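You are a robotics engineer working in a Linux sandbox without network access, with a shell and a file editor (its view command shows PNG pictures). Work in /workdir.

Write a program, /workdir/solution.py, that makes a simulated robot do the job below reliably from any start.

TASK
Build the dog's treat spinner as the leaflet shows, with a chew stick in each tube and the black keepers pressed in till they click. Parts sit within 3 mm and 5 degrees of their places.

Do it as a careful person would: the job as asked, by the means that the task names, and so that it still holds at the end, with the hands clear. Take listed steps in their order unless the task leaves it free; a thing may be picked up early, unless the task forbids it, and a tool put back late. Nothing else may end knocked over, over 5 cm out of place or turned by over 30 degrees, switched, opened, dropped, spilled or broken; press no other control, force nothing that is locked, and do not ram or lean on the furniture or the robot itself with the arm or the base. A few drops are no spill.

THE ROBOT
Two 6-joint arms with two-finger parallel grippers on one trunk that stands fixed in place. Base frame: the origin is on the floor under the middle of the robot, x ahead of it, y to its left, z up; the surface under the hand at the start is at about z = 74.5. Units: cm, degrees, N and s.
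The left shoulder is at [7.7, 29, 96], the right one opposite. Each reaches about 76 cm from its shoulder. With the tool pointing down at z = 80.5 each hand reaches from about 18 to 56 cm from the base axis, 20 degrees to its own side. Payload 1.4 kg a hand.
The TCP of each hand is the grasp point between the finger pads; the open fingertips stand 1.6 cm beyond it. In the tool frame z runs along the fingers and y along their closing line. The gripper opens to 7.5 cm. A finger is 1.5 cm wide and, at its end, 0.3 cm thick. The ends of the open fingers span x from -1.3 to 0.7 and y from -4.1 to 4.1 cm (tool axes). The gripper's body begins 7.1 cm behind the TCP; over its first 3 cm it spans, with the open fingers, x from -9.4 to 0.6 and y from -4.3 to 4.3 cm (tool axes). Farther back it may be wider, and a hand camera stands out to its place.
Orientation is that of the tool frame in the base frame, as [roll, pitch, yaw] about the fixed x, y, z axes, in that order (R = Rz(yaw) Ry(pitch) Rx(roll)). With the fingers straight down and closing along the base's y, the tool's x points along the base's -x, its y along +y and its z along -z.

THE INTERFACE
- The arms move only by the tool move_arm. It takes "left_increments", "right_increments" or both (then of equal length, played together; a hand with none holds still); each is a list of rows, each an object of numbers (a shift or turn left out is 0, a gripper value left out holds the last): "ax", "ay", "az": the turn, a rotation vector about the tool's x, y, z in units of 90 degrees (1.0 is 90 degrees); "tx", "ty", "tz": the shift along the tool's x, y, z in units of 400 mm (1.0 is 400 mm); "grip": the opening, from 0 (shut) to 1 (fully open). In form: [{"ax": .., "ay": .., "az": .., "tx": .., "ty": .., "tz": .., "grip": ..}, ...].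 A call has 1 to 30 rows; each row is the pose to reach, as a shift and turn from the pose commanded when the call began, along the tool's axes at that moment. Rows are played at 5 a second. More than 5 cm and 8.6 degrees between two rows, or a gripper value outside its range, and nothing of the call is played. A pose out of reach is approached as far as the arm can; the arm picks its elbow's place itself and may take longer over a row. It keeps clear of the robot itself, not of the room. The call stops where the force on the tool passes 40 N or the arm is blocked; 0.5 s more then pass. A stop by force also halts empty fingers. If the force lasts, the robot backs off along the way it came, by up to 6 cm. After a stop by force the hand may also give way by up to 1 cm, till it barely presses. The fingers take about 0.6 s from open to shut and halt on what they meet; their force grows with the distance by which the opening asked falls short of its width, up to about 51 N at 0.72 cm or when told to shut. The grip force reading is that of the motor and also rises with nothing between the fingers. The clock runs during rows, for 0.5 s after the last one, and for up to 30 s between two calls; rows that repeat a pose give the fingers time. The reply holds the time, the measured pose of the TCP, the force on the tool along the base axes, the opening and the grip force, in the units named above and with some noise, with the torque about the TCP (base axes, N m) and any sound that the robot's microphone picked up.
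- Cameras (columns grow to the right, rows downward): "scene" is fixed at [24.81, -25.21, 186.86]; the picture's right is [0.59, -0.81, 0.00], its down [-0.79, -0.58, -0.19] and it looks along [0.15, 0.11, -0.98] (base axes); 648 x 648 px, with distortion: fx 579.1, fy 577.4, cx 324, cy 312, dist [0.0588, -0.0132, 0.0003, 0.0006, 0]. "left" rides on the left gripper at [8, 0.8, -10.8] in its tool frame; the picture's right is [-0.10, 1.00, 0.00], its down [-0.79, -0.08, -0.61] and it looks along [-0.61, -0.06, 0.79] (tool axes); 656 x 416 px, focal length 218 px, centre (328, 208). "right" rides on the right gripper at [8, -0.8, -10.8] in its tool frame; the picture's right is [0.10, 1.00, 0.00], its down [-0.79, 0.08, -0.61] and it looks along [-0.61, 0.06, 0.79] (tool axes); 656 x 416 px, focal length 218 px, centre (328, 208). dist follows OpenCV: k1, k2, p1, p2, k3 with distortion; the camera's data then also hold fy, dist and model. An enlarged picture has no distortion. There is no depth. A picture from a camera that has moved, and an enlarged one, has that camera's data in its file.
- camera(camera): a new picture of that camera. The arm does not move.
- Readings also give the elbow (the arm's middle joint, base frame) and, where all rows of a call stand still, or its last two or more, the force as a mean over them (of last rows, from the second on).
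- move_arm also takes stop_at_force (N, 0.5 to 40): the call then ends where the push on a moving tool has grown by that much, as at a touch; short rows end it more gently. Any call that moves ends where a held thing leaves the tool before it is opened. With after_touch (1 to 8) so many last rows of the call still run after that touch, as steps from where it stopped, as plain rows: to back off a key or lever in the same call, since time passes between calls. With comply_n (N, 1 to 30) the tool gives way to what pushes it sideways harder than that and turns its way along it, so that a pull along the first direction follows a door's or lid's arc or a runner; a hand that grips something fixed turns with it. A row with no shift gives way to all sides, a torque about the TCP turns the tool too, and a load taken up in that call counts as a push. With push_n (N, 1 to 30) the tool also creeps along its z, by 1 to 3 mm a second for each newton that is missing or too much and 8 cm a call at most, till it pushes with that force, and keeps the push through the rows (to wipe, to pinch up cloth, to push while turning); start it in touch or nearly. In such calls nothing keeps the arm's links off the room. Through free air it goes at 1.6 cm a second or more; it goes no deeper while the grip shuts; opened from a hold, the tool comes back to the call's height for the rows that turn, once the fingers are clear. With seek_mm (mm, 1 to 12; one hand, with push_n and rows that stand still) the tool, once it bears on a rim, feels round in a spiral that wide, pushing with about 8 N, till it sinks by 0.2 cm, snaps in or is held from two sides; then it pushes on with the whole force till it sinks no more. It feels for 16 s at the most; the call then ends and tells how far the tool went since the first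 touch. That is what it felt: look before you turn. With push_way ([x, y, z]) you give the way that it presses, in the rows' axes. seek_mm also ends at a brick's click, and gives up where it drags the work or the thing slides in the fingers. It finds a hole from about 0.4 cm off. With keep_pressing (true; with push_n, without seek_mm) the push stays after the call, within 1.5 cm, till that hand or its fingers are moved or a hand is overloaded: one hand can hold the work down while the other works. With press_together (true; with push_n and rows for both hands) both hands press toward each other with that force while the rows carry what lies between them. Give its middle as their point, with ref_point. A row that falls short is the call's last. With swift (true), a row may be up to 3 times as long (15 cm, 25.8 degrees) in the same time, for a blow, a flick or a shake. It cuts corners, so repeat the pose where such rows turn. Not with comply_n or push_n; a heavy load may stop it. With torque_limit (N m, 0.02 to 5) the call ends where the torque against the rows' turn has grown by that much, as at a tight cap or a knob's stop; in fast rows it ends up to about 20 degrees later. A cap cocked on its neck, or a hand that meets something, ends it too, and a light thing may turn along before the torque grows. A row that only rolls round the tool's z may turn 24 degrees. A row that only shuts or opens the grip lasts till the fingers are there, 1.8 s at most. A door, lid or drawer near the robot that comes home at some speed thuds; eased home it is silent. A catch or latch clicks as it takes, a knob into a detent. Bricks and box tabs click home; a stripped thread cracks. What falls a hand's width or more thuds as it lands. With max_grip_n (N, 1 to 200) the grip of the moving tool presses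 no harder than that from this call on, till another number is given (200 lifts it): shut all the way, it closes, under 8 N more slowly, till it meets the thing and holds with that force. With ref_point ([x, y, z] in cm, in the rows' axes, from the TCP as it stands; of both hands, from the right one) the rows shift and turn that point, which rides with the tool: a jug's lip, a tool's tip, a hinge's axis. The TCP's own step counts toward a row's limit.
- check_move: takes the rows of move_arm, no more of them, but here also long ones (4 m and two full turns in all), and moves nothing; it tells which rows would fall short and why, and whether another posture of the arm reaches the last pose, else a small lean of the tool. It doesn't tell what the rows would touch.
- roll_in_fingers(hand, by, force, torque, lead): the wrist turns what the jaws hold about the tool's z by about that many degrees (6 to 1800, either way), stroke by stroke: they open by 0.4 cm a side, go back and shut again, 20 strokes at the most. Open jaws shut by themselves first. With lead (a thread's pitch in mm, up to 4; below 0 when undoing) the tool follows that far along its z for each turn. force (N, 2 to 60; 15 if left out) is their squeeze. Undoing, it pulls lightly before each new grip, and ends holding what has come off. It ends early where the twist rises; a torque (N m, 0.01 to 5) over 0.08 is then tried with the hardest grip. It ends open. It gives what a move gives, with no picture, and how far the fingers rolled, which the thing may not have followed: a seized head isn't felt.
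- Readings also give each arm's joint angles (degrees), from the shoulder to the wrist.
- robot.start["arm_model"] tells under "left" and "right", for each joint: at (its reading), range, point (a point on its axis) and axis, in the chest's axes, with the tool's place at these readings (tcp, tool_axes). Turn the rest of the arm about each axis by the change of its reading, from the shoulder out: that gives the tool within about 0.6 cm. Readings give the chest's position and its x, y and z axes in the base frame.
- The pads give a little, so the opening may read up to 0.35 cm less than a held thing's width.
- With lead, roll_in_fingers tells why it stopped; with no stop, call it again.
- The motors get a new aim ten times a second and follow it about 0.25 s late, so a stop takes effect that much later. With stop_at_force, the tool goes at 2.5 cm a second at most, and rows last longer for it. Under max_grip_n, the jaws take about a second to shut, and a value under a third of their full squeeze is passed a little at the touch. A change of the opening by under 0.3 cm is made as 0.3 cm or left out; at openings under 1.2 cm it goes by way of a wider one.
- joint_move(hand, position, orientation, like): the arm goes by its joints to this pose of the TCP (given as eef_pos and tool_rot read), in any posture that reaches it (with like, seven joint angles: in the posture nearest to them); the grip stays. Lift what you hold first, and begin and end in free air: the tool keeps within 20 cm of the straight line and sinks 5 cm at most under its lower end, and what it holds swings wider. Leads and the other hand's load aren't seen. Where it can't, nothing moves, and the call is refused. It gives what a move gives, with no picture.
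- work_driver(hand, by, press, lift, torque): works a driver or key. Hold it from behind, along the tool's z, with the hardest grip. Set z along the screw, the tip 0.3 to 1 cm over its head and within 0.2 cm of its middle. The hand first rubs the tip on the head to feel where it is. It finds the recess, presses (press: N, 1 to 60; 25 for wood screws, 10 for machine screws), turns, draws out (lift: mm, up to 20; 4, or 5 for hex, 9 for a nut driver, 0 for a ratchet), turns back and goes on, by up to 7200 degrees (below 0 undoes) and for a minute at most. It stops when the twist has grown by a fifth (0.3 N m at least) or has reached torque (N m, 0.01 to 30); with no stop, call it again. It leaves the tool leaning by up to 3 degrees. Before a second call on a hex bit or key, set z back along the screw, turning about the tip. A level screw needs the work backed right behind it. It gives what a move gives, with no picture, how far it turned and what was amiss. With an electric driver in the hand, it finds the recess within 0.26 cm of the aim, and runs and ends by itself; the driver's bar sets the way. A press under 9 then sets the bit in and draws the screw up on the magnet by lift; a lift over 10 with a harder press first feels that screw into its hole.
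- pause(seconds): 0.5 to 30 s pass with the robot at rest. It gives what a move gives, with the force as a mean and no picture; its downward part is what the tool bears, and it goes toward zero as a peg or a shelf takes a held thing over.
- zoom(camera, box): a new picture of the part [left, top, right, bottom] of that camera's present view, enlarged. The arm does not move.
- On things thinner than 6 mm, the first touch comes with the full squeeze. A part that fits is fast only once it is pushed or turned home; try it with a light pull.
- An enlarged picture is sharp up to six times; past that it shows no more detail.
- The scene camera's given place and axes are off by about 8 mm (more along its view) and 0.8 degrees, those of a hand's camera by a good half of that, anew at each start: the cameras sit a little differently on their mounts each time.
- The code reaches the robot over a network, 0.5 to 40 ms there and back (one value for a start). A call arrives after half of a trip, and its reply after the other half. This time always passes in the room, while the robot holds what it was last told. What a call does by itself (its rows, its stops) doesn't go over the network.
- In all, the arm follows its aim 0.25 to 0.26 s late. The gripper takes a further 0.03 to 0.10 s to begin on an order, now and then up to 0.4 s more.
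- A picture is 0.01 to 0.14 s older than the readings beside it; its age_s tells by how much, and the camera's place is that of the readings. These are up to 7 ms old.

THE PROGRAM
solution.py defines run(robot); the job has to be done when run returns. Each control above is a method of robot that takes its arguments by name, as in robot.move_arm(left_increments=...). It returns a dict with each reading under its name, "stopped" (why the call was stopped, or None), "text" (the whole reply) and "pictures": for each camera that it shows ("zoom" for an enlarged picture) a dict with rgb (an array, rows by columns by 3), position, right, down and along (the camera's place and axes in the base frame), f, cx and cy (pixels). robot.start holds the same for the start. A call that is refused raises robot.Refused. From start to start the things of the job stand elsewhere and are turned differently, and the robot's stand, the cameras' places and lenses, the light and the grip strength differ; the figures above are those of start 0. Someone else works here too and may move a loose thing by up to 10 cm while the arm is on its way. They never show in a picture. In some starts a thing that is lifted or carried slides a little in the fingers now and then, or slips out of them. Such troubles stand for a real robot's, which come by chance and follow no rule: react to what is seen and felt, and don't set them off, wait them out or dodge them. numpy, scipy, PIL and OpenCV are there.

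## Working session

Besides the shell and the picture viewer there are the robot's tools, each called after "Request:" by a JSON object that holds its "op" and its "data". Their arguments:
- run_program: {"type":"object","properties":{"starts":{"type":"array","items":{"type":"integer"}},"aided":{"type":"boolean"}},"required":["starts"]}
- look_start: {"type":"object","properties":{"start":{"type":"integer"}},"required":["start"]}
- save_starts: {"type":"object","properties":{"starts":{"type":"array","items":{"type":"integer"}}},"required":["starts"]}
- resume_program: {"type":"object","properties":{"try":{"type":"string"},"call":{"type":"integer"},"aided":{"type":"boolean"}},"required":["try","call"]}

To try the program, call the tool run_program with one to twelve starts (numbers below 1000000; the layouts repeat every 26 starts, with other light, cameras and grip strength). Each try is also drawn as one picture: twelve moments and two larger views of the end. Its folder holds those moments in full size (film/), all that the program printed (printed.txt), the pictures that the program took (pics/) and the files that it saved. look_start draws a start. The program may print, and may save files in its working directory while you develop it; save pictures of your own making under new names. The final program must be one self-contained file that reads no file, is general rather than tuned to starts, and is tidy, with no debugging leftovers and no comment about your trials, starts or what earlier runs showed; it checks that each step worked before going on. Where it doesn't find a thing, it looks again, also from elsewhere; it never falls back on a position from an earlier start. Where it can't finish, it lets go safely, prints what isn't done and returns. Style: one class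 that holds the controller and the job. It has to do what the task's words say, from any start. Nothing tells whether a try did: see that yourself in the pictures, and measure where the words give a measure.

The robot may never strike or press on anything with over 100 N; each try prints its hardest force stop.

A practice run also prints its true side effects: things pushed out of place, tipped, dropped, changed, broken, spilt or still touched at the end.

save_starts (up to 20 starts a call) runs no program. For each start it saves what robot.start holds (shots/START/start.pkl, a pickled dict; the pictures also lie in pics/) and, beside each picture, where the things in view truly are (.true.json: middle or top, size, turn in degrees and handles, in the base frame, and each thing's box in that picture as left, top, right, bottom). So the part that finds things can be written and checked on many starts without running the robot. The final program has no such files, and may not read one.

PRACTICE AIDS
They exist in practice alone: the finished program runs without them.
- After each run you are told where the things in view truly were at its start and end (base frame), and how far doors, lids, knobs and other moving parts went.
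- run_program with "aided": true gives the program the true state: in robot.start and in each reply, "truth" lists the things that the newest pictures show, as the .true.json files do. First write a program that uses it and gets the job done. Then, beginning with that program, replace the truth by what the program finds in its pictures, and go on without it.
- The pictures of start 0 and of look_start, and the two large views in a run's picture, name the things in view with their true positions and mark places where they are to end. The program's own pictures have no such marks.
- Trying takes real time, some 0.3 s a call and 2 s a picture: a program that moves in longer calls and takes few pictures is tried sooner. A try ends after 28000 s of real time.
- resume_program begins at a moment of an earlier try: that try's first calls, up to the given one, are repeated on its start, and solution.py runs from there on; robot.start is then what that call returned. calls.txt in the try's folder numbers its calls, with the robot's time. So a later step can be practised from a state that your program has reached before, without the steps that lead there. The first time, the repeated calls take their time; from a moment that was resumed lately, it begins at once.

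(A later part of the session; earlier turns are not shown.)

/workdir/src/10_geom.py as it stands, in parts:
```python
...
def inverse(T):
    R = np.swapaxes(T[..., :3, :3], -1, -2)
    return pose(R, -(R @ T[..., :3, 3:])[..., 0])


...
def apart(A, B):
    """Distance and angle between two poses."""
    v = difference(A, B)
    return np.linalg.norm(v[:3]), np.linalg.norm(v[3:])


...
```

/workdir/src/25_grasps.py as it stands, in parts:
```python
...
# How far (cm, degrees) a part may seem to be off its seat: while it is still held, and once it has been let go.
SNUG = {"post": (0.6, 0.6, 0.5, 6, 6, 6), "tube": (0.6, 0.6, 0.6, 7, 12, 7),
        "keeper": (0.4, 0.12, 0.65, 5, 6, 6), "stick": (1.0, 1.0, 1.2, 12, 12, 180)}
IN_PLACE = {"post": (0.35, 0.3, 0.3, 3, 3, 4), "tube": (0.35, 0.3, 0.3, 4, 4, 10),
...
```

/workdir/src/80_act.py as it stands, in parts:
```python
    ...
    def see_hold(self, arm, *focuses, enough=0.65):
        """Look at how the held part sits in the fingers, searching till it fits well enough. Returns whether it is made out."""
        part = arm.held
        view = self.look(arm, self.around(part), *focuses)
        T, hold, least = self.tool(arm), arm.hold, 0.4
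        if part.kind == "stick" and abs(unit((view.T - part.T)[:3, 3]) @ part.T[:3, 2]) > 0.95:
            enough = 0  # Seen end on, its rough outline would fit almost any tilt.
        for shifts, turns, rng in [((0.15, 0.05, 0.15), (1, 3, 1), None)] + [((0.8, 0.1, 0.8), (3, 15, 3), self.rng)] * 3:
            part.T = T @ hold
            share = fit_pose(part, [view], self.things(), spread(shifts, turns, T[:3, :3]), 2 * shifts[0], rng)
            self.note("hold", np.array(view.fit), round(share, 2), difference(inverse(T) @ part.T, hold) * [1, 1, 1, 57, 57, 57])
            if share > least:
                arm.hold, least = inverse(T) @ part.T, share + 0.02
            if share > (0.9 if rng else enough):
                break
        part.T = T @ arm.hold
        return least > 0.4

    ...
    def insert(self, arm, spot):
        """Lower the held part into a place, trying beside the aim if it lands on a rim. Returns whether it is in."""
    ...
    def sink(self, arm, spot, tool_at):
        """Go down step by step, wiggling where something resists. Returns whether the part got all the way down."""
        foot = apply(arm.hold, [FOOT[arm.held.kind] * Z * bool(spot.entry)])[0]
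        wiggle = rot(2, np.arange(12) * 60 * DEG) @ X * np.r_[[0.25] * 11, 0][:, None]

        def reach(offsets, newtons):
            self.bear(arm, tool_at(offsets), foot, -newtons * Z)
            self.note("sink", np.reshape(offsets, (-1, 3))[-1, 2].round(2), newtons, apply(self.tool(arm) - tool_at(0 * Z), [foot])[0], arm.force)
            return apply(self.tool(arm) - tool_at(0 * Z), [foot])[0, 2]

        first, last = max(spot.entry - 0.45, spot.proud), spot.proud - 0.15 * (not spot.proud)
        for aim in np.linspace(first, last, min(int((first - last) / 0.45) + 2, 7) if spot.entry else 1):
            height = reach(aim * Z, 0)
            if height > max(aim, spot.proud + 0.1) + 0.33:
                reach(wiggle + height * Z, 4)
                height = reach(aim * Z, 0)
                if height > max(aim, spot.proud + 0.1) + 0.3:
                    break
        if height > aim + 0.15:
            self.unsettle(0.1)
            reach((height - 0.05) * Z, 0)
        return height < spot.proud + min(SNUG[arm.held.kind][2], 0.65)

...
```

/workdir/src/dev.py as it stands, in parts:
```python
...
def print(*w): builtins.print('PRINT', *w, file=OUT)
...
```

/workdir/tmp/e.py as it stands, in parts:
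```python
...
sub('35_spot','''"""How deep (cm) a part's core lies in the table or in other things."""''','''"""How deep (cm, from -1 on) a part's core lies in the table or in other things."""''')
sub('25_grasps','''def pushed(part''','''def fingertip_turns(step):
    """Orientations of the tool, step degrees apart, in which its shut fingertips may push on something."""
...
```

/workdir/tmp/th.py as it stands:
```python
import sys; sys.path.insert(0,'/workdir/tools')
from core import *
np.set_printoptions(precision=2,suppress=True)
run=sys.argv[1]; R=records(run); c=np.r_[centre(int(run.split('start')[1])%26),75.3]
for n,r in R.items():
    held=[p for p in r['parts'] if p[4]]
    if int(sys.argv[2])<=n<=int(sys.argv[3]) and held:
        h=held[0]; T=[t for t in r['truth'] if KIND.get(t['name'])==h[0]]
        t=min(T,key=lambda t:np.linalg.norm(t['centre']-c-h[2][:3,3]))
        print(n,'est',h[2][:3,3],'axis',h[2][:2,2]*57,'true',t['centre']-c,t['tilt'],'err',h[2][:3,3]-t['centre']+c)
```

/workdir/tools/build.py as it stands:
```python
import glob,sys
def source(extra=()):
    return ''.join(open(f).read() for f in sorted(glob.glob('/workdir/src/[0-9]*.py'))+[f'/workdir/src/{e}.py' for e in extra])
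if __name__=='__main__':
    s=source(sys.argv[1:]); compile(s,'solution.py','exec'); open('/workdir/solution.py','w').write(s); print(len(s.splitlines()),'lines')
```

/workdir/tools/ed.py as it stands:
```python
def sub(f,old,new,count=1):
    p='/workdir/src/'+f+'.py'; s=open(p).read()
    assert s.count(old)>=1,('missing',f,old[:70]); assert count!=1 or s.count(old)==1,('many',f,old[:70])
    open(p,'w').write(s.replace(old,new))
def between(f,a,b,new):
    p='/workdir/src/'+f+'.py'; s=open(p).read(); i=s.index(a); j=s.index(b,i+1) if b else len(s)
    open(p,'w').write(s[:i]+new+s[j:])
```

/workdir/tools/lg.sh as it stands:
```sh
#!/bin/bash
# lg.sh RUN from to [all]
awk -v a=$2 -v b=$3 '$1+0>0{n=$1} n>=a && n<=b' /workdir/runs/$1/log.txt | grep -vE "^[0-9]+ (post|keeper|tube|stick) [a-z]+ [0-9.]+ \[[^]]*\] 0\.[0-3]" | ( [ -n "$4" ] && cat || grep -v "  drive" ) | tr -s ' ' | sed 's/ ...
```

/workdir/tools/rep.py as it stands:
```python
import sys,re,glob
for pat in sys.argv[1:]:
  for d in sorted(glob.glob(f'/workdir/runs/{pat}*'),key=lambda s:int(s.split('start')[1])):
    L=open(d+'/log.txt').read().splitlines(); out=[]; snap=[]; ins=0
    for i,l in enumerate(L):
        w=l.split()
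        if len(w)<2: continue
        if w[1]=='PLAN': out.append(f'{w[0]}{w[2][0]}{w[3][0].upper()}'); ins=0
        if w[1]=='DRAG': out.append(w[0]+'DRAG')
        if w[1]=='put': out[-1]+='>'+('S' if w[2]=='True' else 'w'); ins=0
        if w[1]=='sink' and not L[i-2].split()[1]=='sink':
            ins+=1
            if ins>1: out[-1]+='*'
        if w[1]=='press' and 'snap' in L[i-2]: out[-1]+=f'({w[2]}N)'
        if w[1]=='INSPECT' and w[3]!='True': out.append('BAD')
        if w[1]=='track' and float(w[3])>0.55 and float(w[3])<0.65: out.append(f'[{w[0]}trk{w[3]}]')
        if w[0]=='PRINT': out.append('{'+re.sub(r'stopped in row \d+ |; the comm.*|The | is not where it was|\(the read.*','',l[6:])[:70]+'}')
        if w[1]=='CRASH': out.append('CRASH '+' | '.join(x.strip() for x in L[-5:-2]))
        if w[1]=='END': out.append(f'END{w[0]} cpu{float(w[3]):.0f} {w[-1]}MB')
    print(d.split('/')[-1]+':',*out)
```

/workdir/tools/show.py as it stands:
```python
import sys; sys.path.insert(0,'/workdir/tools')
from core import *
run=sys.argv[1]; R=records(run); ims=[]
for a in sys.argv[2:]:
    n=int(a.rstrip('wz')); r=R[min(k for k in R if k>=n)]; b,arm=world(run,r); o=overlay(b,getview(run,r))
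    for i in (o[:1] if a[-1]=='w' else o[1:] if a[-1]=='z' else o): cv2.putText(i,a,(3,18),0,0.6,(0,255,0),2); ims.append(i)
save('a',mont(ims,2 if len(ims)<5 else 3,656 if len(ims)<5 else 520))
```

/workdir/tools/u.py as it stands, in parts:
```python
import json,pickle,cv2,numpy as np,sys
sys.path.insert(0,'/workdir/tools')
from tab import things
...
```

Request:
{"op": "run_program", "data": {"starts": [14,16,17,18,20], "aided": true}}

```text
start 14: the program ran to its end; ended at 943 s after 839 calls; force stops 0; side effects: none; picture: runs/022_start14/film.png
truly, at the start (base frame, cm): forked post middle [52.9, 17.2, 76.2], turned 98.0 degrees; forked post middle [45.4, 4.9, 78.4], turned 93.0 degrees; forked post middle [46.9, 40.5, 75.4], turned -104.0 degrees; forked post middle [35.3, -3.4, 76.2], turned 21.0 degrees; treat tube middle [37.4, -55.1, 76.4], turned -3.0 degrees; chew stick middle [38.2, -28.5, 80.1], turned -90.0 degrees; treat tube middle [55.9, -31.4, 80.0], turned 76.0 degrees; chew stick middle [38.2, -35.5, 80.1], turned -90.0 degrees; treat tube middle [56.0, -47.9, 80.0], turned 130.0 degrees; chew stick middle [38.2, -42.5, 80.1], turned -90.0 degrees; axle keeper middle [34.2, 32.8, 76.2], turned 139.0 degrees; axle keeper middle [40.9, 5.9, 76.2], turned -15.0 degrees; axle keeper middle [51.0, 27.5, 76.2], turned 91.0 degrees; axle keeper middle [56.4, 32.2, 76.2], turned 79.0 degrees; tea towel middle [25.0, 70.2, 88.2], its own corners [[8.3, 81.5, 88.0], [8.5, 81.1, 88.2], [9.2, 81.2, 88.3], [9.6, 81.2, 88.6]], 27% lying open; ironing board middle [15.0, 70.0, 43.9], turned 0.0 degrees
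truly, at the end (base frame, cm): forked post middle [50.7, -10.6, 82.1], turned -90.0 degrees; forked post middle [50.7, -4.4, 82.1], turned 90.0 degrees; forked post middle [50.7, 1.8, 82.1], turned 90.0 degrees; forked post middle [50.7, -16.8, 82.1], turned 90.0 degrees; treat tube middle [50.7, -1.3, 84.6], turned 90.0 degrees; chew stick middle [50.7, -13.7, 86.1], turned -90.0 degrees; treat tube middle [50.7, -7.5, 84.6], turned 90.0 degrees; chew stick middle [50.7, -1.5, 86.1], turned -90.0 degrees; treat tube middle [50.7, -13.8, 84.6], turned -90.0 degrees; chew stick middle [50.7, -7.6, 86.1], turned -61.0 degrees; axle keeper middle [50.7, -10.6, 88.5], turned 89.0 degrees; axle keeper middle [50.7, -16.8, 88.5], turned -90.0 degrees; axle keeper middle [50.7, 1.8, 88.5], turned 90.0 degrees; axle keeper middle [50.7, -4.4, 88.5], turned 89.0 degrees; tea towel middle [25.0, 70.2, 88.2], its own corners [[8.3, 81.5, 88.0], [8.5, 81.1, 88.2], [9.2, 81.2, 88.3], [9.6, 81.2, 88.6]], 27% lying open; ironing board middle [15.0, 70.0, 43.9], turned 0.0 degrees

start 16: the program ran to its end; ended at 922 s after 810 calls; force stops 0; side effects: none; picture: runs/022_start16/film.png
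truly, at the start (base frame, cm): forked post middle [54.7, 37.0, 76.2], turned -74.0 degrees; forked post middle [36.0, 43.1, 75.7], turned 49.0 degrees; forked post middle [52.6, 24.5, 76.2], turned -84.0 degrees; forked post middle [42.5, 42.9, 76.2], turned 46.0 degrees; treat tube middle [48.8, -51.5, 76.4], turned 179.0 degrees; chew stick middle [38.2, -23.5, 80.1], turned -90.0 degrees; treat tube middle [49.1, -24.3, 80.0], turned -138.0 degrees; chew stick middle [38.2, -30.5, 80.1], turned -90.0 degrees; treat tube middle [55.2, -32.1, 80.0], turned 91.0 degrees; chew stick middle [38.2, -37.5, 80.1], turned -90.0 degrees; axle keeper middle [38.3, 6.9, 76.2], turned -92.0 degrees; axle keeper middle [33.0, 39.6, 75.4], turned 147.0 degrees; axle keeper middle [37.1, 13.8, 76.2], turned -106.0 degrees; axle keeper middle [55.2, 15.1, 76.2], turned -114.0 degrees; spinner work board middle [50.7, -2.5, 75.9], turned -90.0 degrees; spinner base middle [50.7, -2.5, 76.4], turned -90.0 degrees
truly, at the end (base frame, cm): forked post middle [50.7, -11.8, 82.1], turned 90.0 degrees; forked post middle [50.7, 0.6, 82.1], turned 90.0 degrees; forked post middle [50.7, -5.6, 82.1], turned -91.0 degrees; forked post middle [50.7, 6.8, 82.1], turned 90.0 degrees; treat tube middle [50.7, 3.7, 84.6], turned -90.0 degrees; chew stick middle [50.7, 3.6, 86.1], turned -89.0 degrees; treat tube middle [50.8, -2.4, 84.6], turned -90.0 degrees; chew stick middle [50.8, -8.8, 86.1], turned -15.0 degrees; treat tube middle [50.7, -8.8, 84.6], turned 90.0 degrees; chew stick middle [50.7, -2.5, 86.1], turned -90.0 degrees; axle keeper middle [50.7, -5.6, 88.5], turned 89.0 degrees; axle keeper middle [50.7, -11.8, 88.5], turned -90.0 degrees; axle keeper middle [50.7,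 0.6, 88.5], turned 90.0 degrees; axle keeper middle [50.7, 6.8, 88.5], turned 90.0 degrees; tea towel middle [25.0, 75.2, 88.2], its own corners [[8.3, 86.5, 88.0], [8.5, 86.1, 88.2], [9.2, 86.2, 88.3], [9.6, 86.2, 88.6]], 27% lying open; ironing board middle [15.0, 75.0, 43.9], turned 0.0 degrees

start 17: the program ran to its end; ended at 1204 s after 1132 calls; force stops 0; side effects: none; picture: runs/022_start17/film.png
truly, at the start (base frame, cm): forked post middle [43.2, 23.6, 81.5], turned -8.0 degrees; forked post middle [34.7, 15.4, 76.9], turned 180.0 degrees; forked post middle [54.5, 31.1, 76.2], turned -69.0 degrees; forked post middle [56.4, 24.4, 81.5], turned -76.0 degrees; treat tube middle [41.5, -47.6, 80.0], turned 20.0 degrees; chew stick middle [38.2, -28.5, 80.1], turned -90.0 degrees; treat tube middle [34.6, -21.5, 80.0], turned -173.0 degrees; chew stick middle [38.2, -35.5, 80.1], turned -90.0 degrees; treat tube middle [52.3, -41.0, 80.0], turned -83.0 degrees; chew stick middle [38.2, -42.5, 80.1], turned -90.0 degrees; axle keeper middle [53.8, 13.3, 76.2], turned 83.0 degrees; axle keeper middle [43.2, 34.3, 76.0], turned 90.0 degrees; axle keeper middle [32.4, 8.1, 75.9], turned 180.0 degrees; axle keeper middle [38.3, -5.2, 76.2], turned 18.0 degrees; spinner base middle [50.7, -7.5, 76.4], turned -90.0 degrees; spinner work board middle [50.7, -7.5, 75.9], turned -90.0 degrees
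truly, at the end (base frame, cm): forked post middle [50.7, -10.6, 82.1], turned -90.0 degrees; forked post middle [50.7, 1.8, 82.1], turned 90.0 degrees; forked post middle [50.7, -4.4, 82.1], turned -90.0 degrees; forked post middle [50.7, -16.8, 82.1], turned 90.0 degrees; treat tube middle [50.7, -1.4, 84.6], turned 91.0 degrees; chew stick middle [50.8, -13.7, 86.1], turned 0.0 degrees; treat tube middle [50.7, -7.6, 84.6], turned -90.0 degrees; chew stick middle [50.8, -7.6, 86.1], turned -89.0 degrees; treat tube middle [50.7, -13.8, 84.6], turned 91.0 degrees; chew stick middle [50.7, -1.4, 86.1], turned -77.0 degrees; axle keeper middle [50.7, 1.8, 88.5], turned 91.0 degrees; axle keeper middle [50.7, -10.6, 88.5], turned 90.0 degrees; axle keeper middle [50.7, -4.4, 88.5], turned 90.0 degrees; axle keeper middle [50.7, -16.8, 88.5], turned -90.0 degrees; tea towel middle [25.0, 70.2, 88.2], its own corners [[8.3, 81.5, 88.0], [8.5, 81.1, 88.2], [9.2, 81.2, 88.3], [9.6, 81.2, 88.6]], 27% lying open; ironing board middle [15.0, 70.0, 43.9], turned 0.0 degrees

start 18: the program ran to its end; ended at 1036 s after 919 calls; force stops 0; side effects: none; picture: runs/022_start18/film.png
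truly, at the start (base frame, cm): forked post middle [50.4, 33.0, 81.5], turned 167.0 degrees; forked post middle [52.9, 24.6, 76.2], turned -68.0 degrees; forked post middle [54.8, 15.3, 76.2], turned 12.0 degrees; forked post middle [38.2, 12.5, 77.4], turned -35.0 degrees; treat tube middle [35.3, -50.9, 76.4], turned 176.0 degrees; chew stick middle [38.2, -23.5, 80.1], turned -90.0 degrees; treat tube middle [34.1, -9.3, 80.0], turned 118.0 degrees; chew stick middle [38.2, -30.5, 80.1], turned -90.0 degrees; treat tube middle [54.1, -28.6, 80.0], turned 132.0 degrees; chew stick middle [38.2, -37.5, 80.1], turned -90.0 degrees; axle keeper middle [43.1, 33.9, 76.2], turned -23.0 degrees; axle keeper middle [32.6, 19.0, 75.8], turned -178.0 degrees; axle keeper middle [38.2, 23.7, 76.6], turned -90.0 degrees; axle keeper middle [36.7, 13.9, 76.2], turned -79.0 degrees; spinner work board middle [50.7, -2.5, 75.9], turned -90.0 degrees; spinner base middle [50.7, -2.5, 76.4], turned -90.0 degrees
truly, at the end (base frame, cm): forked post middle [50.7, -11.8, 82.1], turned -90.0 degrees; forked post middle [50.7, -5.6, 82.1], turned -91.0 degrees; forked post middle [50.7, 0.6, 82.1], turned -90.0 degrees; forked post middle [50.7, 6.8, 82.1], turned 90.0 degrees; treat tube middle [50.7, 3.7, 84.6], turned -90.0 degrees; chew stick middle [50.7, -8.7, 86.1], turned 1.0 degrees; treat tube middle [50.7, -2.5, 84.6], turned 89.0 degrees; chew stick middle [50.8, 3.7, 86.1], turned -106.0 degrees; treat tube middle [50.7, -8.7, 84.6], turned -90.0 degrees; chew stick middle [50.7, -2.6, 86.1], turned 1.0 degrees; axle keeper middle [50.7, 0.6, 88.5], turned 90.0 degrees; axle keeper middle [50.7, -11.8, 88.5], turned -90.0 degrees; axle keeper middle [50.7, -5.6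, 88.5], turned -90.0 degrees; axle keeper middle [50.7, 6.8, 88.5], turned 90.0 degrees; tea towel middle [25.0, 75.2, 88.2], its own corners [[8.3, 86.5, 88.0], [8.5, 86.1, 88.2], [9.2, 86.2, 88.3], [9.6, 86.2, 88.6]], 27% lying open; ironing board middle [15.0, 75.0, 43.9], turned 0.0 degrees

start 20: the program ran to its end; ended at 1012 s after 896 calls; force stops 0; side effects: none; picture: runs/022_start20/film.png
truly, at the start (base frame, cm): forked post middle [50.8, 43.8, 77.1], turned 180.0 degrees; forked post middle [32.8, 28.0, 76.0], turned 0.0 degrees; forked post middle [32.6, 48.6, 75.9], turned -24.0 degrees; forked post middle [40.3, 18.9, 77.4], turned -12.0 degrees; treat tube middle [52.5, -35.4, 79.2], turned -117.0 degrees; chew stick middle [38.2, -13.5, 80.1], turned -90.0 degrees; treat tube middle [37.8, 4.3, 80.0], turned 82.0 degrees; chew stick middle [38.2, -20.5, 80.1], turned -90.0 degrees; treat tube middle [51.0, -22.2, 80.0], turned 171.0 degrees; chew stick middle [38.2, -27.5, 80.1], turned -90.0 degrees; axle keeper middle [55.4, 27.9, 76.2], turned 151.0 degrees; axle keeper middle [54.9, 40.3, 76.2], turned 1.0 degrees; axle keeper middle [35.3, 17.8, 76.2], turned 155.0 degrees; axle keeper middle [42.1, 34.3, 76.2], turned 133.0 degrees; spinner work board middle [50.7, 7.5, 75.9], turned -90.0 degrees; spinner base middle [50.7, 7.5, 76.4], turned -90.0 degrees
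truly, at the end (base frame, cm): forked post middle [50.7, 16.8, 82.1], turned -90.0 degrees; forked post middle [50.7, -1.8, 82.1], turned 90.0 degrees; forked post middle [50.7, 4.4, 82.1], turned -90.0 degrees; forked post middle [50.7, 10.6, 82.1], turned -90.0 degrees; treat tube middle [50.8, 13.7, 84.6], turned -90.0 degrees; chew stick middle [50.7, 13.7, 86.1], turned -90.0 degrees; treat tube middle [50.7, 7.4, 84.6], turned 90.0 degrees; chew stick middle [50.7, 7.4, 86.1], turned -89.0 degrees; treat tube middle [50.7, 1.3, 84.6], turned -90.0 degrees; chew stick middle [50.6, 1.3, 86.1], turned -107.0 degrees; axle keeper middle [50.7, 10.6, 88.5], turned 90.0 degrees; axle keeper middle [50.7, -1.8, 88.5], turned -90.0 degrees; axle keeper middle [50.7, 4.4, 88.5], turned 90.0 degrees; axle keeper middle [50.7, 16.8, 88.5], turned 90.0 degrees; tea towel middle [25.0, 85.2, 88.2], its own corners [[8.3, 96.5, 88.0], [8.5, 96.1, 88.2], [9.2, 96.2, 88.3], [9.6, 96.2, 88.6]], 27% lying open
```

```bash
cd /workdir && python3 tools/rep.py 022; cat > tools/final.py <<'E'
import sys,glob,ast,numpy as np
for pat in sys.argv[1:]:
  for d in sorted(glob.glob(f'/workdir/runs/{pat}*')):
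    try: L=[l for l in open(d+'/log.txt') if ' TRUTH ' in l]
    except Exception: continue
    if not L: continue
    T=ast.literal_eval(L[0].split('TRUTH ')[1]); o=[]
    if not T: continue
    c=np.mean([t[1] for t in T if t[0]==' post'],0)
    for k,Y in ((' post',(9.3,3.1,-3.1,-9.3)),(' tube',(6.2,0,-6.2)),('eeper',(9.3,3.1,-3.1,-9.3)),('stick',(6.2,0,-6.2))):
        P=[t for t in sorted(T,key=lambda t:-t[1][1]) if t[0]==k]
        o.append(k+':'+' '.join(f"{t[2]}°/{np.hypot(t[1][0]-c[0],t[1][1]-c[1]-y)*10:.0f}" for t,y in zip(P,Y)))
    print(d.split('/')[-1],*o)
E
python3 tools/final.py 022
```

```text
022_start14: 42pR>w 64pR>S 98pL>w 127pL>S 163pR>w 185pL>S 219pL>w 241pL>S 273tR>w 296tL>S 330tR>S 363tR>S 398kR>S(14N) 434kL>w 459kR>S(17N) 499kL>w 524kL>S(14N) 570DRAG 585kL>w 607kL>S(14N) 651sR>S 706sR>S 760sR>S {spinner is built.} END838 cpu73 655MB
022_start16: 42pL>w 64pR>S 96pL>w 124pL>S 157pL>w 179pL>S 211pL [214trk0.59]>w 232pL>S 263tR>w 286tL>S 320tR>S 354tR>S 387kL>w 409kR>S(14N) 445kL>w 470kL>S(14N) 506kL>w 528kL>S(14N) 563kL>w 584kL>S(14N) 619sL>S [664trk0.64] 672sR>S 720sR>S {spinner is built.} END809 cpu81 646MB
022_start17: 83pL>w 105pR>S 136pL>S***********>S***********>w 446pL>S 484pL>w 513pL>S 545pL>S 577tR>S 611tR>S 644tR>S 679kR>S(14N) 714kL>w 736kL>w 760kR>S(17N) 807kL>w 829kL>w 854kL>S(14N) 890kL>w 913kL>S(14N) 948sR>S 1002sR>S 1049sR>S {spinner is built.} END1131 cpu86 860MB
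022_start18: 83pL>w 105pR>S 139pL>w 161pL>w 189pL>S 223pL>w 245pL>S 277pR>w 300pL>S 331tR>w 354tL>S 388tR>S 421tR>S 454kL>w 476kR>S(14N) 514kL>S**(17N) 640kL 644kL>S(14N) 688DRAG {keeper.} 706kL>S(14N) 741sR>S 796sR>S 842sR>S {spinner is built.} END918 cpu83 656MB
022_start20: 83pR>S 115pL>w 137pL>S 167pL {post.} 188pL>w 209pL>S 242pL>w 264pL>S 295tR>w 317tL>S 351tL>S 384tR>S 418kL>w 439kR>S(14N) 482kL>w 504kL>w 530kL>S(17N) 571kL>w 593kL>S(14N) 638DRAG 654kL>w 676kL>S(14N) 718sL>S 759sL>S 807sR>S {spinner is built.} END895 cpu80 655MB
022_start14  post:0°/0 0°/0 0°/0 0°/0  tube:0°/0 1°/0 0°/1 eeper:0°/0 0°/0 0°/0 0°/0 stick:0°/2 1°/1 0°/0
022_start16  post:0°/0 0°/0 0°/0 0°/0  tube:1°/0 2°/1 1°/1 eeper:0°/0 0°/0 0°/0 0°/0 stick:1°/1 2°/0 1°/1
022_start17  post:0°/0 0°/0 0°/0 0°/0  tube:0°/1 0°/1 1°/1 eeper:0°/0 0°/0 0°/0 0°/0 stick:0°/1 0°/1 1°/1
022_start18  post:0°/0 0°/0 0°/0 0°/0  tube:2°/0 0°/0 0°/0 eeper:0°/0 0°/0 0°/0 0°/0 stick:2°/1 0°/1 0°/0
022_start20  post:0°/0 0°/0 0°/0 0°/0  tube:0°/1 1°/1 2°/0 eeper:0°/0 0°/0 0°/0 0°/0 stick:0°/0 1°/1 2°/1
```

```bash
cd /workdir && tools/lg.sh 022_start17 136 180 | cut -c1-150; python3 tmp/th.py 022_start17 136 200 | cut -c1-150; python3 tools/show.py 022_start17 139z 146z 153z
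```

```text
136 track post 0.9 [-0.02 -0.01 0.01 -0.1 -0.14 -0.09]
136 INSPECT post True [0.92 0.89] [-0.02 -0.01 0.01 -0.1 -0.14 -0.09]
136 PLAN post left 10.4 4.0 [-7.48 31.07 6.2] z [0.63 -0.09 -0.77] x [-0.76 0.11 -0.64] [[0. 0.4 0.]]
140 track post 0.87 [0.03 -0. -0.04 -0.24 -0.14 -0.09]
143 grip 0 3.91 51.7 F [-0.1 -0.4 0.8]
146 hold [0.96 0.82] 0.87 [-0. 0. 0.05 0.29 2.54 0.3]
146 put True [0.02 -3.12 6.8] [0. 0. 1.] tool z [0. -0.68 -0.74]
149 hold [0.9 0.94] 0.88 [-0.02 -0.01 0.03 0.26 0.99 0.13]
153 hold [0.87 0.91] 0.91 [-0.04 0. 0.05 -0.03 0.71 0.03]
155 sink 1.15 0 [-0.05 0.02 1.23] [-5.7 3.8 -1.3]
156 sink 0.72 0 [-0.05 0.03 1.06] [1.9 0.3 0.9]
157 sink 1.06 4 [-0.07 0.14 0.77] [-0.6 -0.4 0.8]
158 sink 0.72 0 [-0.07 0.04 0.81] [-5.7 2.8 -1.9]
159 sink 0.28 0 [-0.13 -0.1 0.78] [3.1 -0.4 4.8]
160 sink 0.78 4 [-0.04 0.13 0.49] [-1.9 -0.1 -0.2]
161 sink 0.28 0 [-0.03 -0.01 0.58] [3.8 -1.6 4.]
162 sink 0.53 0 [-0.06 -0.04 0.6] [-1.2 0.4 -1.]
167 hold [0.87 0.94] 0.89 [-0.01 -0. 0.02 0. 0.34 0.04]
169 sink 1.15 0 [0.1 0.01 1.42] [-2. 1.7 0.]
170 sink 0.72 0 [-0.02 -0.18 1.03] [-2.3 2.2 0.]
171 sink 0.28 0 [-0.09 -0.25 0.9] [1.4 0.9 6.1]
172 sink 0.9 4 [-0.04 -0.05 0.71] [-2.5 -0.8 -1.]
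173 sink 0.28 0 [-0.03 -0.16 0.75] [1.6 -0.6 1.4]
174 sink 0.7 0 [-0.05 -0.23 0.81] [-1.9 1.6 -1.4]
179 hold [0.89 0.9] 0.91 [-0. 0. 0. 0. -0.02 0.02]
179 hold [0.89 0.9] 0.9 [-0.01 -0.02 0.02 -1.14 0.24 -0.55]
146 est [-7.57 31.14  9.58] axis [0.35 0.01] true [-7.7 31.2  9.6] 1 err [ 0.13 -0.06 -0.02]
149 est [ 0.03 -2.92  9.82] axis [-0.02 -1.43] true [ 0.  -2.8  9.8] 1 err [ 0.03 -0.12  0.02]
153 est [-0.03 -3.17  8.87] axis [ 0.02 -0.8 ] true [-0.1 -2.9  8.8] 2 err [ 0.07 -0.27  0.07]
167 est [-0.27 -2.83  8.66] axis [ 0.23 -0.49] true [-0.2 -2.6  8.6] 3 err [-0.07 -0.23  0.06]
179 est [ 0.07 -3.05  9.04] axis [-0.16 -0.35] true [ 0.2 -2.8  9. ] 4 err [-0.13 -0.25  0.04]
190 est [-0.25 -3.05  8.87] axis [ 0.15 -0.29] true [-0.2 -2.8  8.9] 4 err [-0.05 -0.25 -0.03]
```

View /workdir/tmp/a.png

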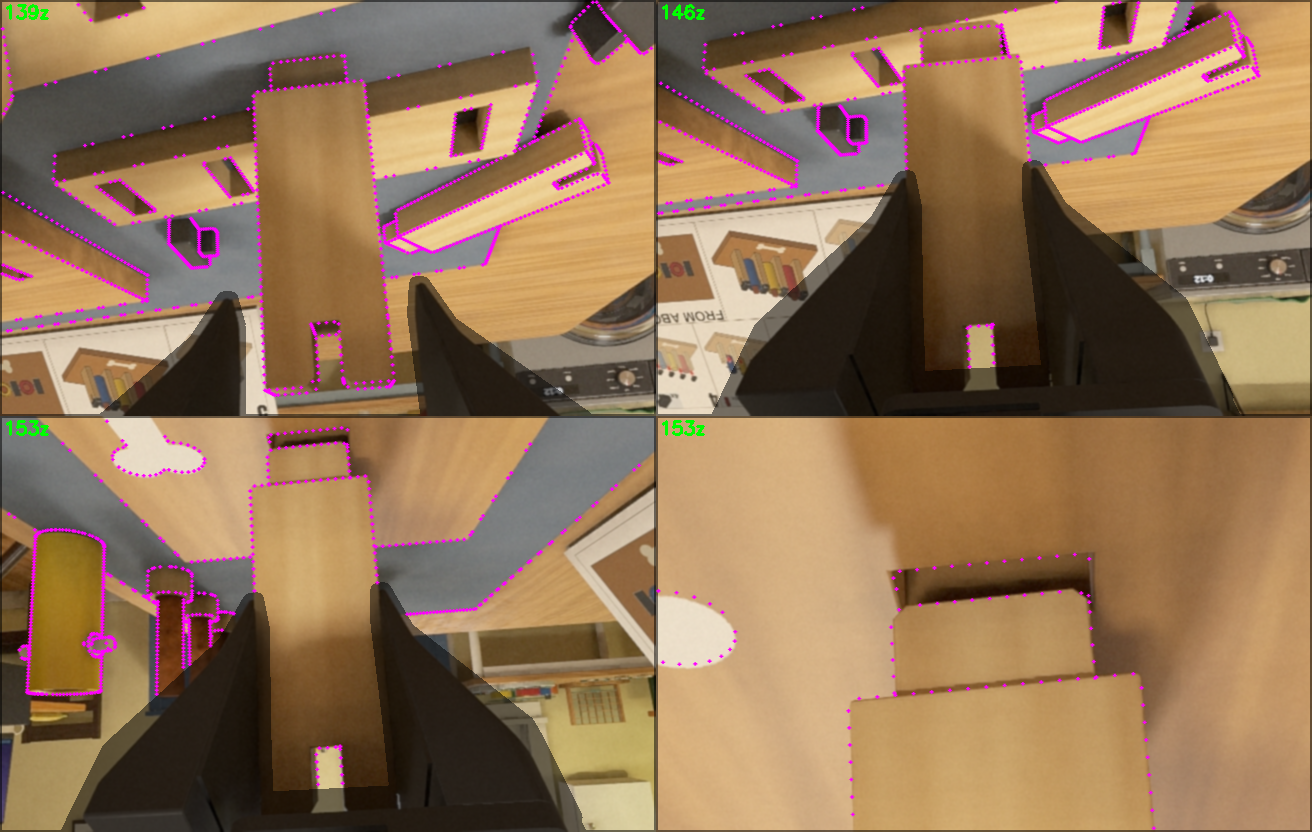

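```bash
cd /workdir && tools/lg.sh 022_start18 514 645 | cut -c1-130 | grep -v "grip" | awk 'NR<95'; python3 tmp/th.py 022_start18 514 600 | cut -c1-150
```

```text
514 track keeper 0.91 [-0.03 -0. 0.04 0.23 0.37 -0.07]
514 INSPECT keeper True [0.92 0.9] [-0.03 -0. 0.04 0.23 0.37 -0.07]
514 PLAN keeper left 8.6 1.8 [-12.53 26.22 1.2] z [0.59 0. -0.81] x [-0.81 0. -0.59] [[-1.6 0. 1.15]]
518 track keeper 0.87 [-0.02 -0. 0.08 -0.16 -0.03 0.09]
524 hold [0.9 0.76] 0.68 [-0.01 0.03 0. -0.07 -1.2 -0.59]
524 put True [-0.01 -3.07 13.2] [0. 0. 1.] tool z [0.56 0. -0.83]
527 hold [0.91 0.82] 0.64 [-0.07 -0. -0.03 -0.11 -2.19 0.21]
527 hold [0.91 0.82] 0.7 [-0.36 -0.06 0.56 -0.55 -2.29 0.56]
527 hold [0.91 0.82] 0.7 [-0.36 -0.06 0.56 -0.55 -2.29 0.56]
527 hold [0.91 0.82] 0.7 [-0.36 -0.06 0.56 -0.55 -2.29 0.56]
530 hold [0.92 0.83] 0.66 [0. -0.01 -0.03 -0.08 1.12 -0.12]
532 sink 0.55 0 [-0.02 0. 0.73] [1.9 -1.8 3.7]
533 sink 0.2 0 [0.23 -0.02 0.69] [0.6 -2. 5.]
534 sink 0.69 4 [-0.17 0.11 0.59] [0.4 0.2 3.6]
535 sink 0.2 0 [0.15 0.03 0.69] [-2.8 2.6 1.]
536 sink 0.64 0 [0.09 0.06 0.8] [-4.9 4.2 -1.4]
540 hold [0.92 0.85] 0.66 [0.02 -0. -0.04 0.04 0.19 0.23]
542 sink 0.55 0 [0.03 0.03 0.73] [2.2 -3.1 5.1]
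543 sink 0.2 0 [0.2 -0. 0.7] [0.9 -2.3 4.4]
544 sink 0.7 4 [-0.3 0.11 0.62] [-0.2 -0.3 2.9]
545 sink 0.2 0 [0.25 0.11 0.72] [2.5 -2.8 4.9]
546 sink 0.67 0 [0.1 0.1 0.89] [-2.1 2.2 -0.4]
550 hold [0.91 0.83] 0.74 [-0. -0. 0.04 -0.01 -1.27 -0.07]
550 hold [0.91 0.83] 0.78 [-0.04 -0.01 0.1 0.16 -1.53 0.02]
550 hold [0.91 0.83] 0.78 [-0.04 -0.01 0.1 0.16 -1.53 0.02]
550 hold [0.91 0.83] 0.79 [-0.04 -0.01 0.1 0.15 -1.53 0.02]
552 sink 0.55 0 [0.01 0.03 0.68] [2.1 -2.2 2.8]
553 sink 0.2 0 [0.13 0. 0.66] [0.3 -1.8 6.7]
554 sink 0.66 4 [-0.2 -0.02 0.55] [-0.1 1.2 2.7]
555 sink 0.2 0 [0.21 -0.05 0.63] [-4.4 4.5 2.5]
556 sink 0.58 0 [0.11 0.1 0.68] [-2.7 2.3 -1.3]
558 hold [0.92 0.82] 0.71 [0. -0. -0.01 -0.04 -0.06 -0.05]
558 centre [0.11]
561 hold [0.91 0.82] 0.76 [0.02 -0.01 -0.02 -0.07 -0.02 -0.11]
561 centre [0.07]
564 hold [0.92 0.82] 0.78 [-0.01 -0. -0. -0.14 0.09 -0.08]
564 centre [0.04]
564 in [0.33 0.04 0.61 0.41 -0.23 0.5]
565 press 0 [0.02 0.05 -0.17] [2.3 -1.3 1.4] 1
566 press 2 [-0.24 0.16 -0.49] [2.6 -1.8 0.7] 1
567 press 5 [-0.26 0.16 -0.73] [0.1 1.3 1.8] 1
568 press 8 [-0.03 0.15 -0.96] [0.8 -0.7 5.2] 1
569 press 11 [-0.14 0.23 -1.13] [-1.5 2.1 7.5] 1
570 press 14 [-0.2 0.27 -1.26] [-0.8 0.8 12.4] 1
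571 press 17 [-0.4 0.37 -1.59] [2.5 -2.3 15.1] 1
572 press 20 [-0.57 0.42 -1.84] [2.4 -0.2 19.4] 1
577 track keeper 0.55 [-0.04 -0.07 -0.05 0.07 -0.08 -0.93]
577 track keeper 0.86 [-0.62 -0.08 -0.16 -0.14 -0.96 -0.93]
577 TOP right [0.33 0.19 -0.92] [-0.8 -0.46 -0.38]
586 press 0 [-0.03 0.01 -0.06] [-2.7 -1.1 -0.3] 1
587 press 2 [-0.22 -0.02 -0.08] [-3.1 -2.2 -0.2] 1
588 press 5 [-0.21 -0.15 -0.16] [-0.7 0.5 3.6] 1
589 press 8 [-0.25 -0.15 -0.21] [1.8 1.5 7.6] 1
590 press 11 [-0.33 -0.11 -0.28] [3.2 1.4 12.] 1
591 press 14 [-0.36 -0.16 -0.38] [1.2 0.4 12.8] 1
592 EXTRA heard: snap
592 press 17 [-0.37 -0.21 -0.52] [-0.5 -0.9 14.1] 2
598 track keeper 0.86 [-0.04 -0.02 0.03 0.3 -0. -0.85]
598 INSPECT keeper True [0.97 0.86] [-0.04 -0.02 0.03 0.3 -0. -0.85]
640 track stick 0.94 [0. 0.02 -0.01 0.25 0.26 -0.06]
640 track stick 0.96 [-0.06 -0.02 0.01 0.46 0.12 -0.16]
640 track stick 0.92 [-0.01 -0. -0. 0.28 0.14 0.16]
640 keeper black 0.72 [-14.6 16.2 0.8] 0.52 [-14.47 16.17 1.48] [-0.42 0.24 0.88]
640 keeper black 0.71 [-14.2 16.6 0.8] 0.82 [-14.07 16.38 0.9] [0.01 1. 0.]
640 keeper black 0.69 [-7.4 36.6 0.8] 0.5 [-7.57 36.48 0.95] [-0.31 0.95 0.01]
640 PLAN keeper left 18.5 4.0 [-7.58 36.46 0.96] z [0.13 0.24 -0.96] x [-0.93 0.37 -0.03] [[0. 0.5 0.8]]
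644 track keeper 0.48 [0.04 0.06 0.01 -0.4 -0.16 5.67]
644 track keeper 0.91 [0.02 -0.05 -0.04 -14.56 5.24 -0.65]
644 PLAN keeper left 14.6 4.0 [-7.55 36.41 0.92] z [0.69 -0.27 -0.68] x [-0.62 0.26 -0.74] [[0. 0.5 1.]]
524 est [-12.66  26.18   4.64] axis [-1.35 -0.21] true [-12.5  26.2   4.7] 0 err [-0.16 -0.02 -0.06]
527 est [-0.13 -3.04 16.  ] axis [-0.19 -0.11] true [ 0.  -3.1 16. ] 3 err [-0.13  0.06 -0.  ]
530 est [-0.01 -3.1  14.7 ] axis [-0.03 -0.23] true [-0.5 -3.  15. ] 5 err [ 0.49 -0.1  -0.3 ]
540 est [-0.08 -2.94 14.49] axis [-0.01 -0.54] true [-0.5 -2.8 14.8] 4 err [ 0.42 -0.14 -0.31]
550 est [ 0.05 -3.37 14.93] axis [-0.56  0.11] true [-0.4 -3.2 15.2] 3 err [ 0.45 -0.17 -0.27]
558 est [ 0.35 -3.11 13.81] axis [-0.29 -0.3 ] true [-0.2 -2.9 14.2] 5 err [ 0.55 -0.21 -0.39]
561 est [ 0.36 -3.15 13.84] axis [-0.35 -0.37] true [-0.1 -3.  14.2] 5 err [ 0.46 -0.15 -0.36]
564 est [ 0.35 -3.18 13.81] axis [-0.32 -0.33] true [-0.1 -3.  14.2] 5 err [ 0.45 -0.18 -0.39]
```

```bash
cd /workdir && cat > tmp/e5.py <<'E'
import sys; sys.path.insert(0,'/workdir/tools')
from ed import *
sub('80_act','''            if share > least:
                arm.hold, least = inverse(T) @ part.T, share + 0.02
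''','''            merit = share - 0.15 * min(np.dot(apart(part.T, T @ hold), (1, 3)), 1)
            if merit > least:
                arm.hold, least = inverse(T) @ part.T, merit + 0.01
''')
between('80_act','''            if height > max(aim, spot.proud + 0.1) + 0.33:''','''        if height > aim + 0.15:''','''            wanted, before = max(aim, spot.proud + 0.1) + 0.33, np.inf
            while wanted < height < before - 0.15:
                reach(wiggle + height * Z, 4)
                before, height = height, reach(aim * Z, 0)
            if height > wanted:
                break
''')
sub('80_act','''        return height < spot.proud + min(SNUG[arm.held.kind][2], 0.65)''','''        return height < spot.proud + SNUG[arm.held.kind][2]''')
sub('25_grasps','''"post": (0.6, 0.6, 0.5, 6, 6, 6)''','''"post": (0.6, 0.6, 0.8, 6, 6, 6)''')
sub('25_grasps','''"stick": (1.0, 1.0, 1.2, 12, 12, 180)''','''"stick": (1.0, 1.0, 0.9, 12, 12, 180)''')
E
python3 tmp/e5.py && python3 tools/build.py dev && sed -n '/def sink/,/def centre/p' src/80_act.py
```

```text
1978 lines
    def sink(self, arm, spot, tool_at):
        """Go down step by step, wiggling where something resists. Returns whether the part got all the way down."""
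        foot = apply(arm.hold, [FOOT[arm.held.kind] * Z * bool(spot.entry)])[0]
        wiggle = rot(2, np.arange(12) * 60 * DEG) @ X * np.r_[[0.25] * 11, 0][:, None]

        def reach(offsets, newtons):
            self.bear(arm, tool_at(offsets), foot, -newtons * Z)
            self.note("sink", np.reshape(offsets, (-1, 3))[-1, 2].round(2), newtons, apply(self.tool(arm) - tool_at(0 * Z), [foot])[0], arm.force)
            return apply(self.tool(arm) - tool_at(0 * Z), [foot])[0, 2]

        first, last = max(spot.entry - 0.45, spot.proud), spot.proud - 0.15 * (not spot.proud)
        for aim in np.linspace(first, last, min(int((first - last) / 0.45) + 2, 7) if spot.entry else 1):
            height = reach(aim * Z, 0)
            wanted, before = max(aim, spot.proud + 0.1) + 0.33, np.inf
            while wanted < height < before - 0.15:
                reach(wiggle + height * Z, 4)
                before, height = height, reach(aim * Z, 0)
            if height > wanted:
                break
        if height > aim + 0.15:
            self.unsettle(0.1)
            reach((height - 0.05) * Z, 0)
        return height < spot.proud + SNUG[arm.held.kind][2]

    def centre(self, arm, seat):
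```

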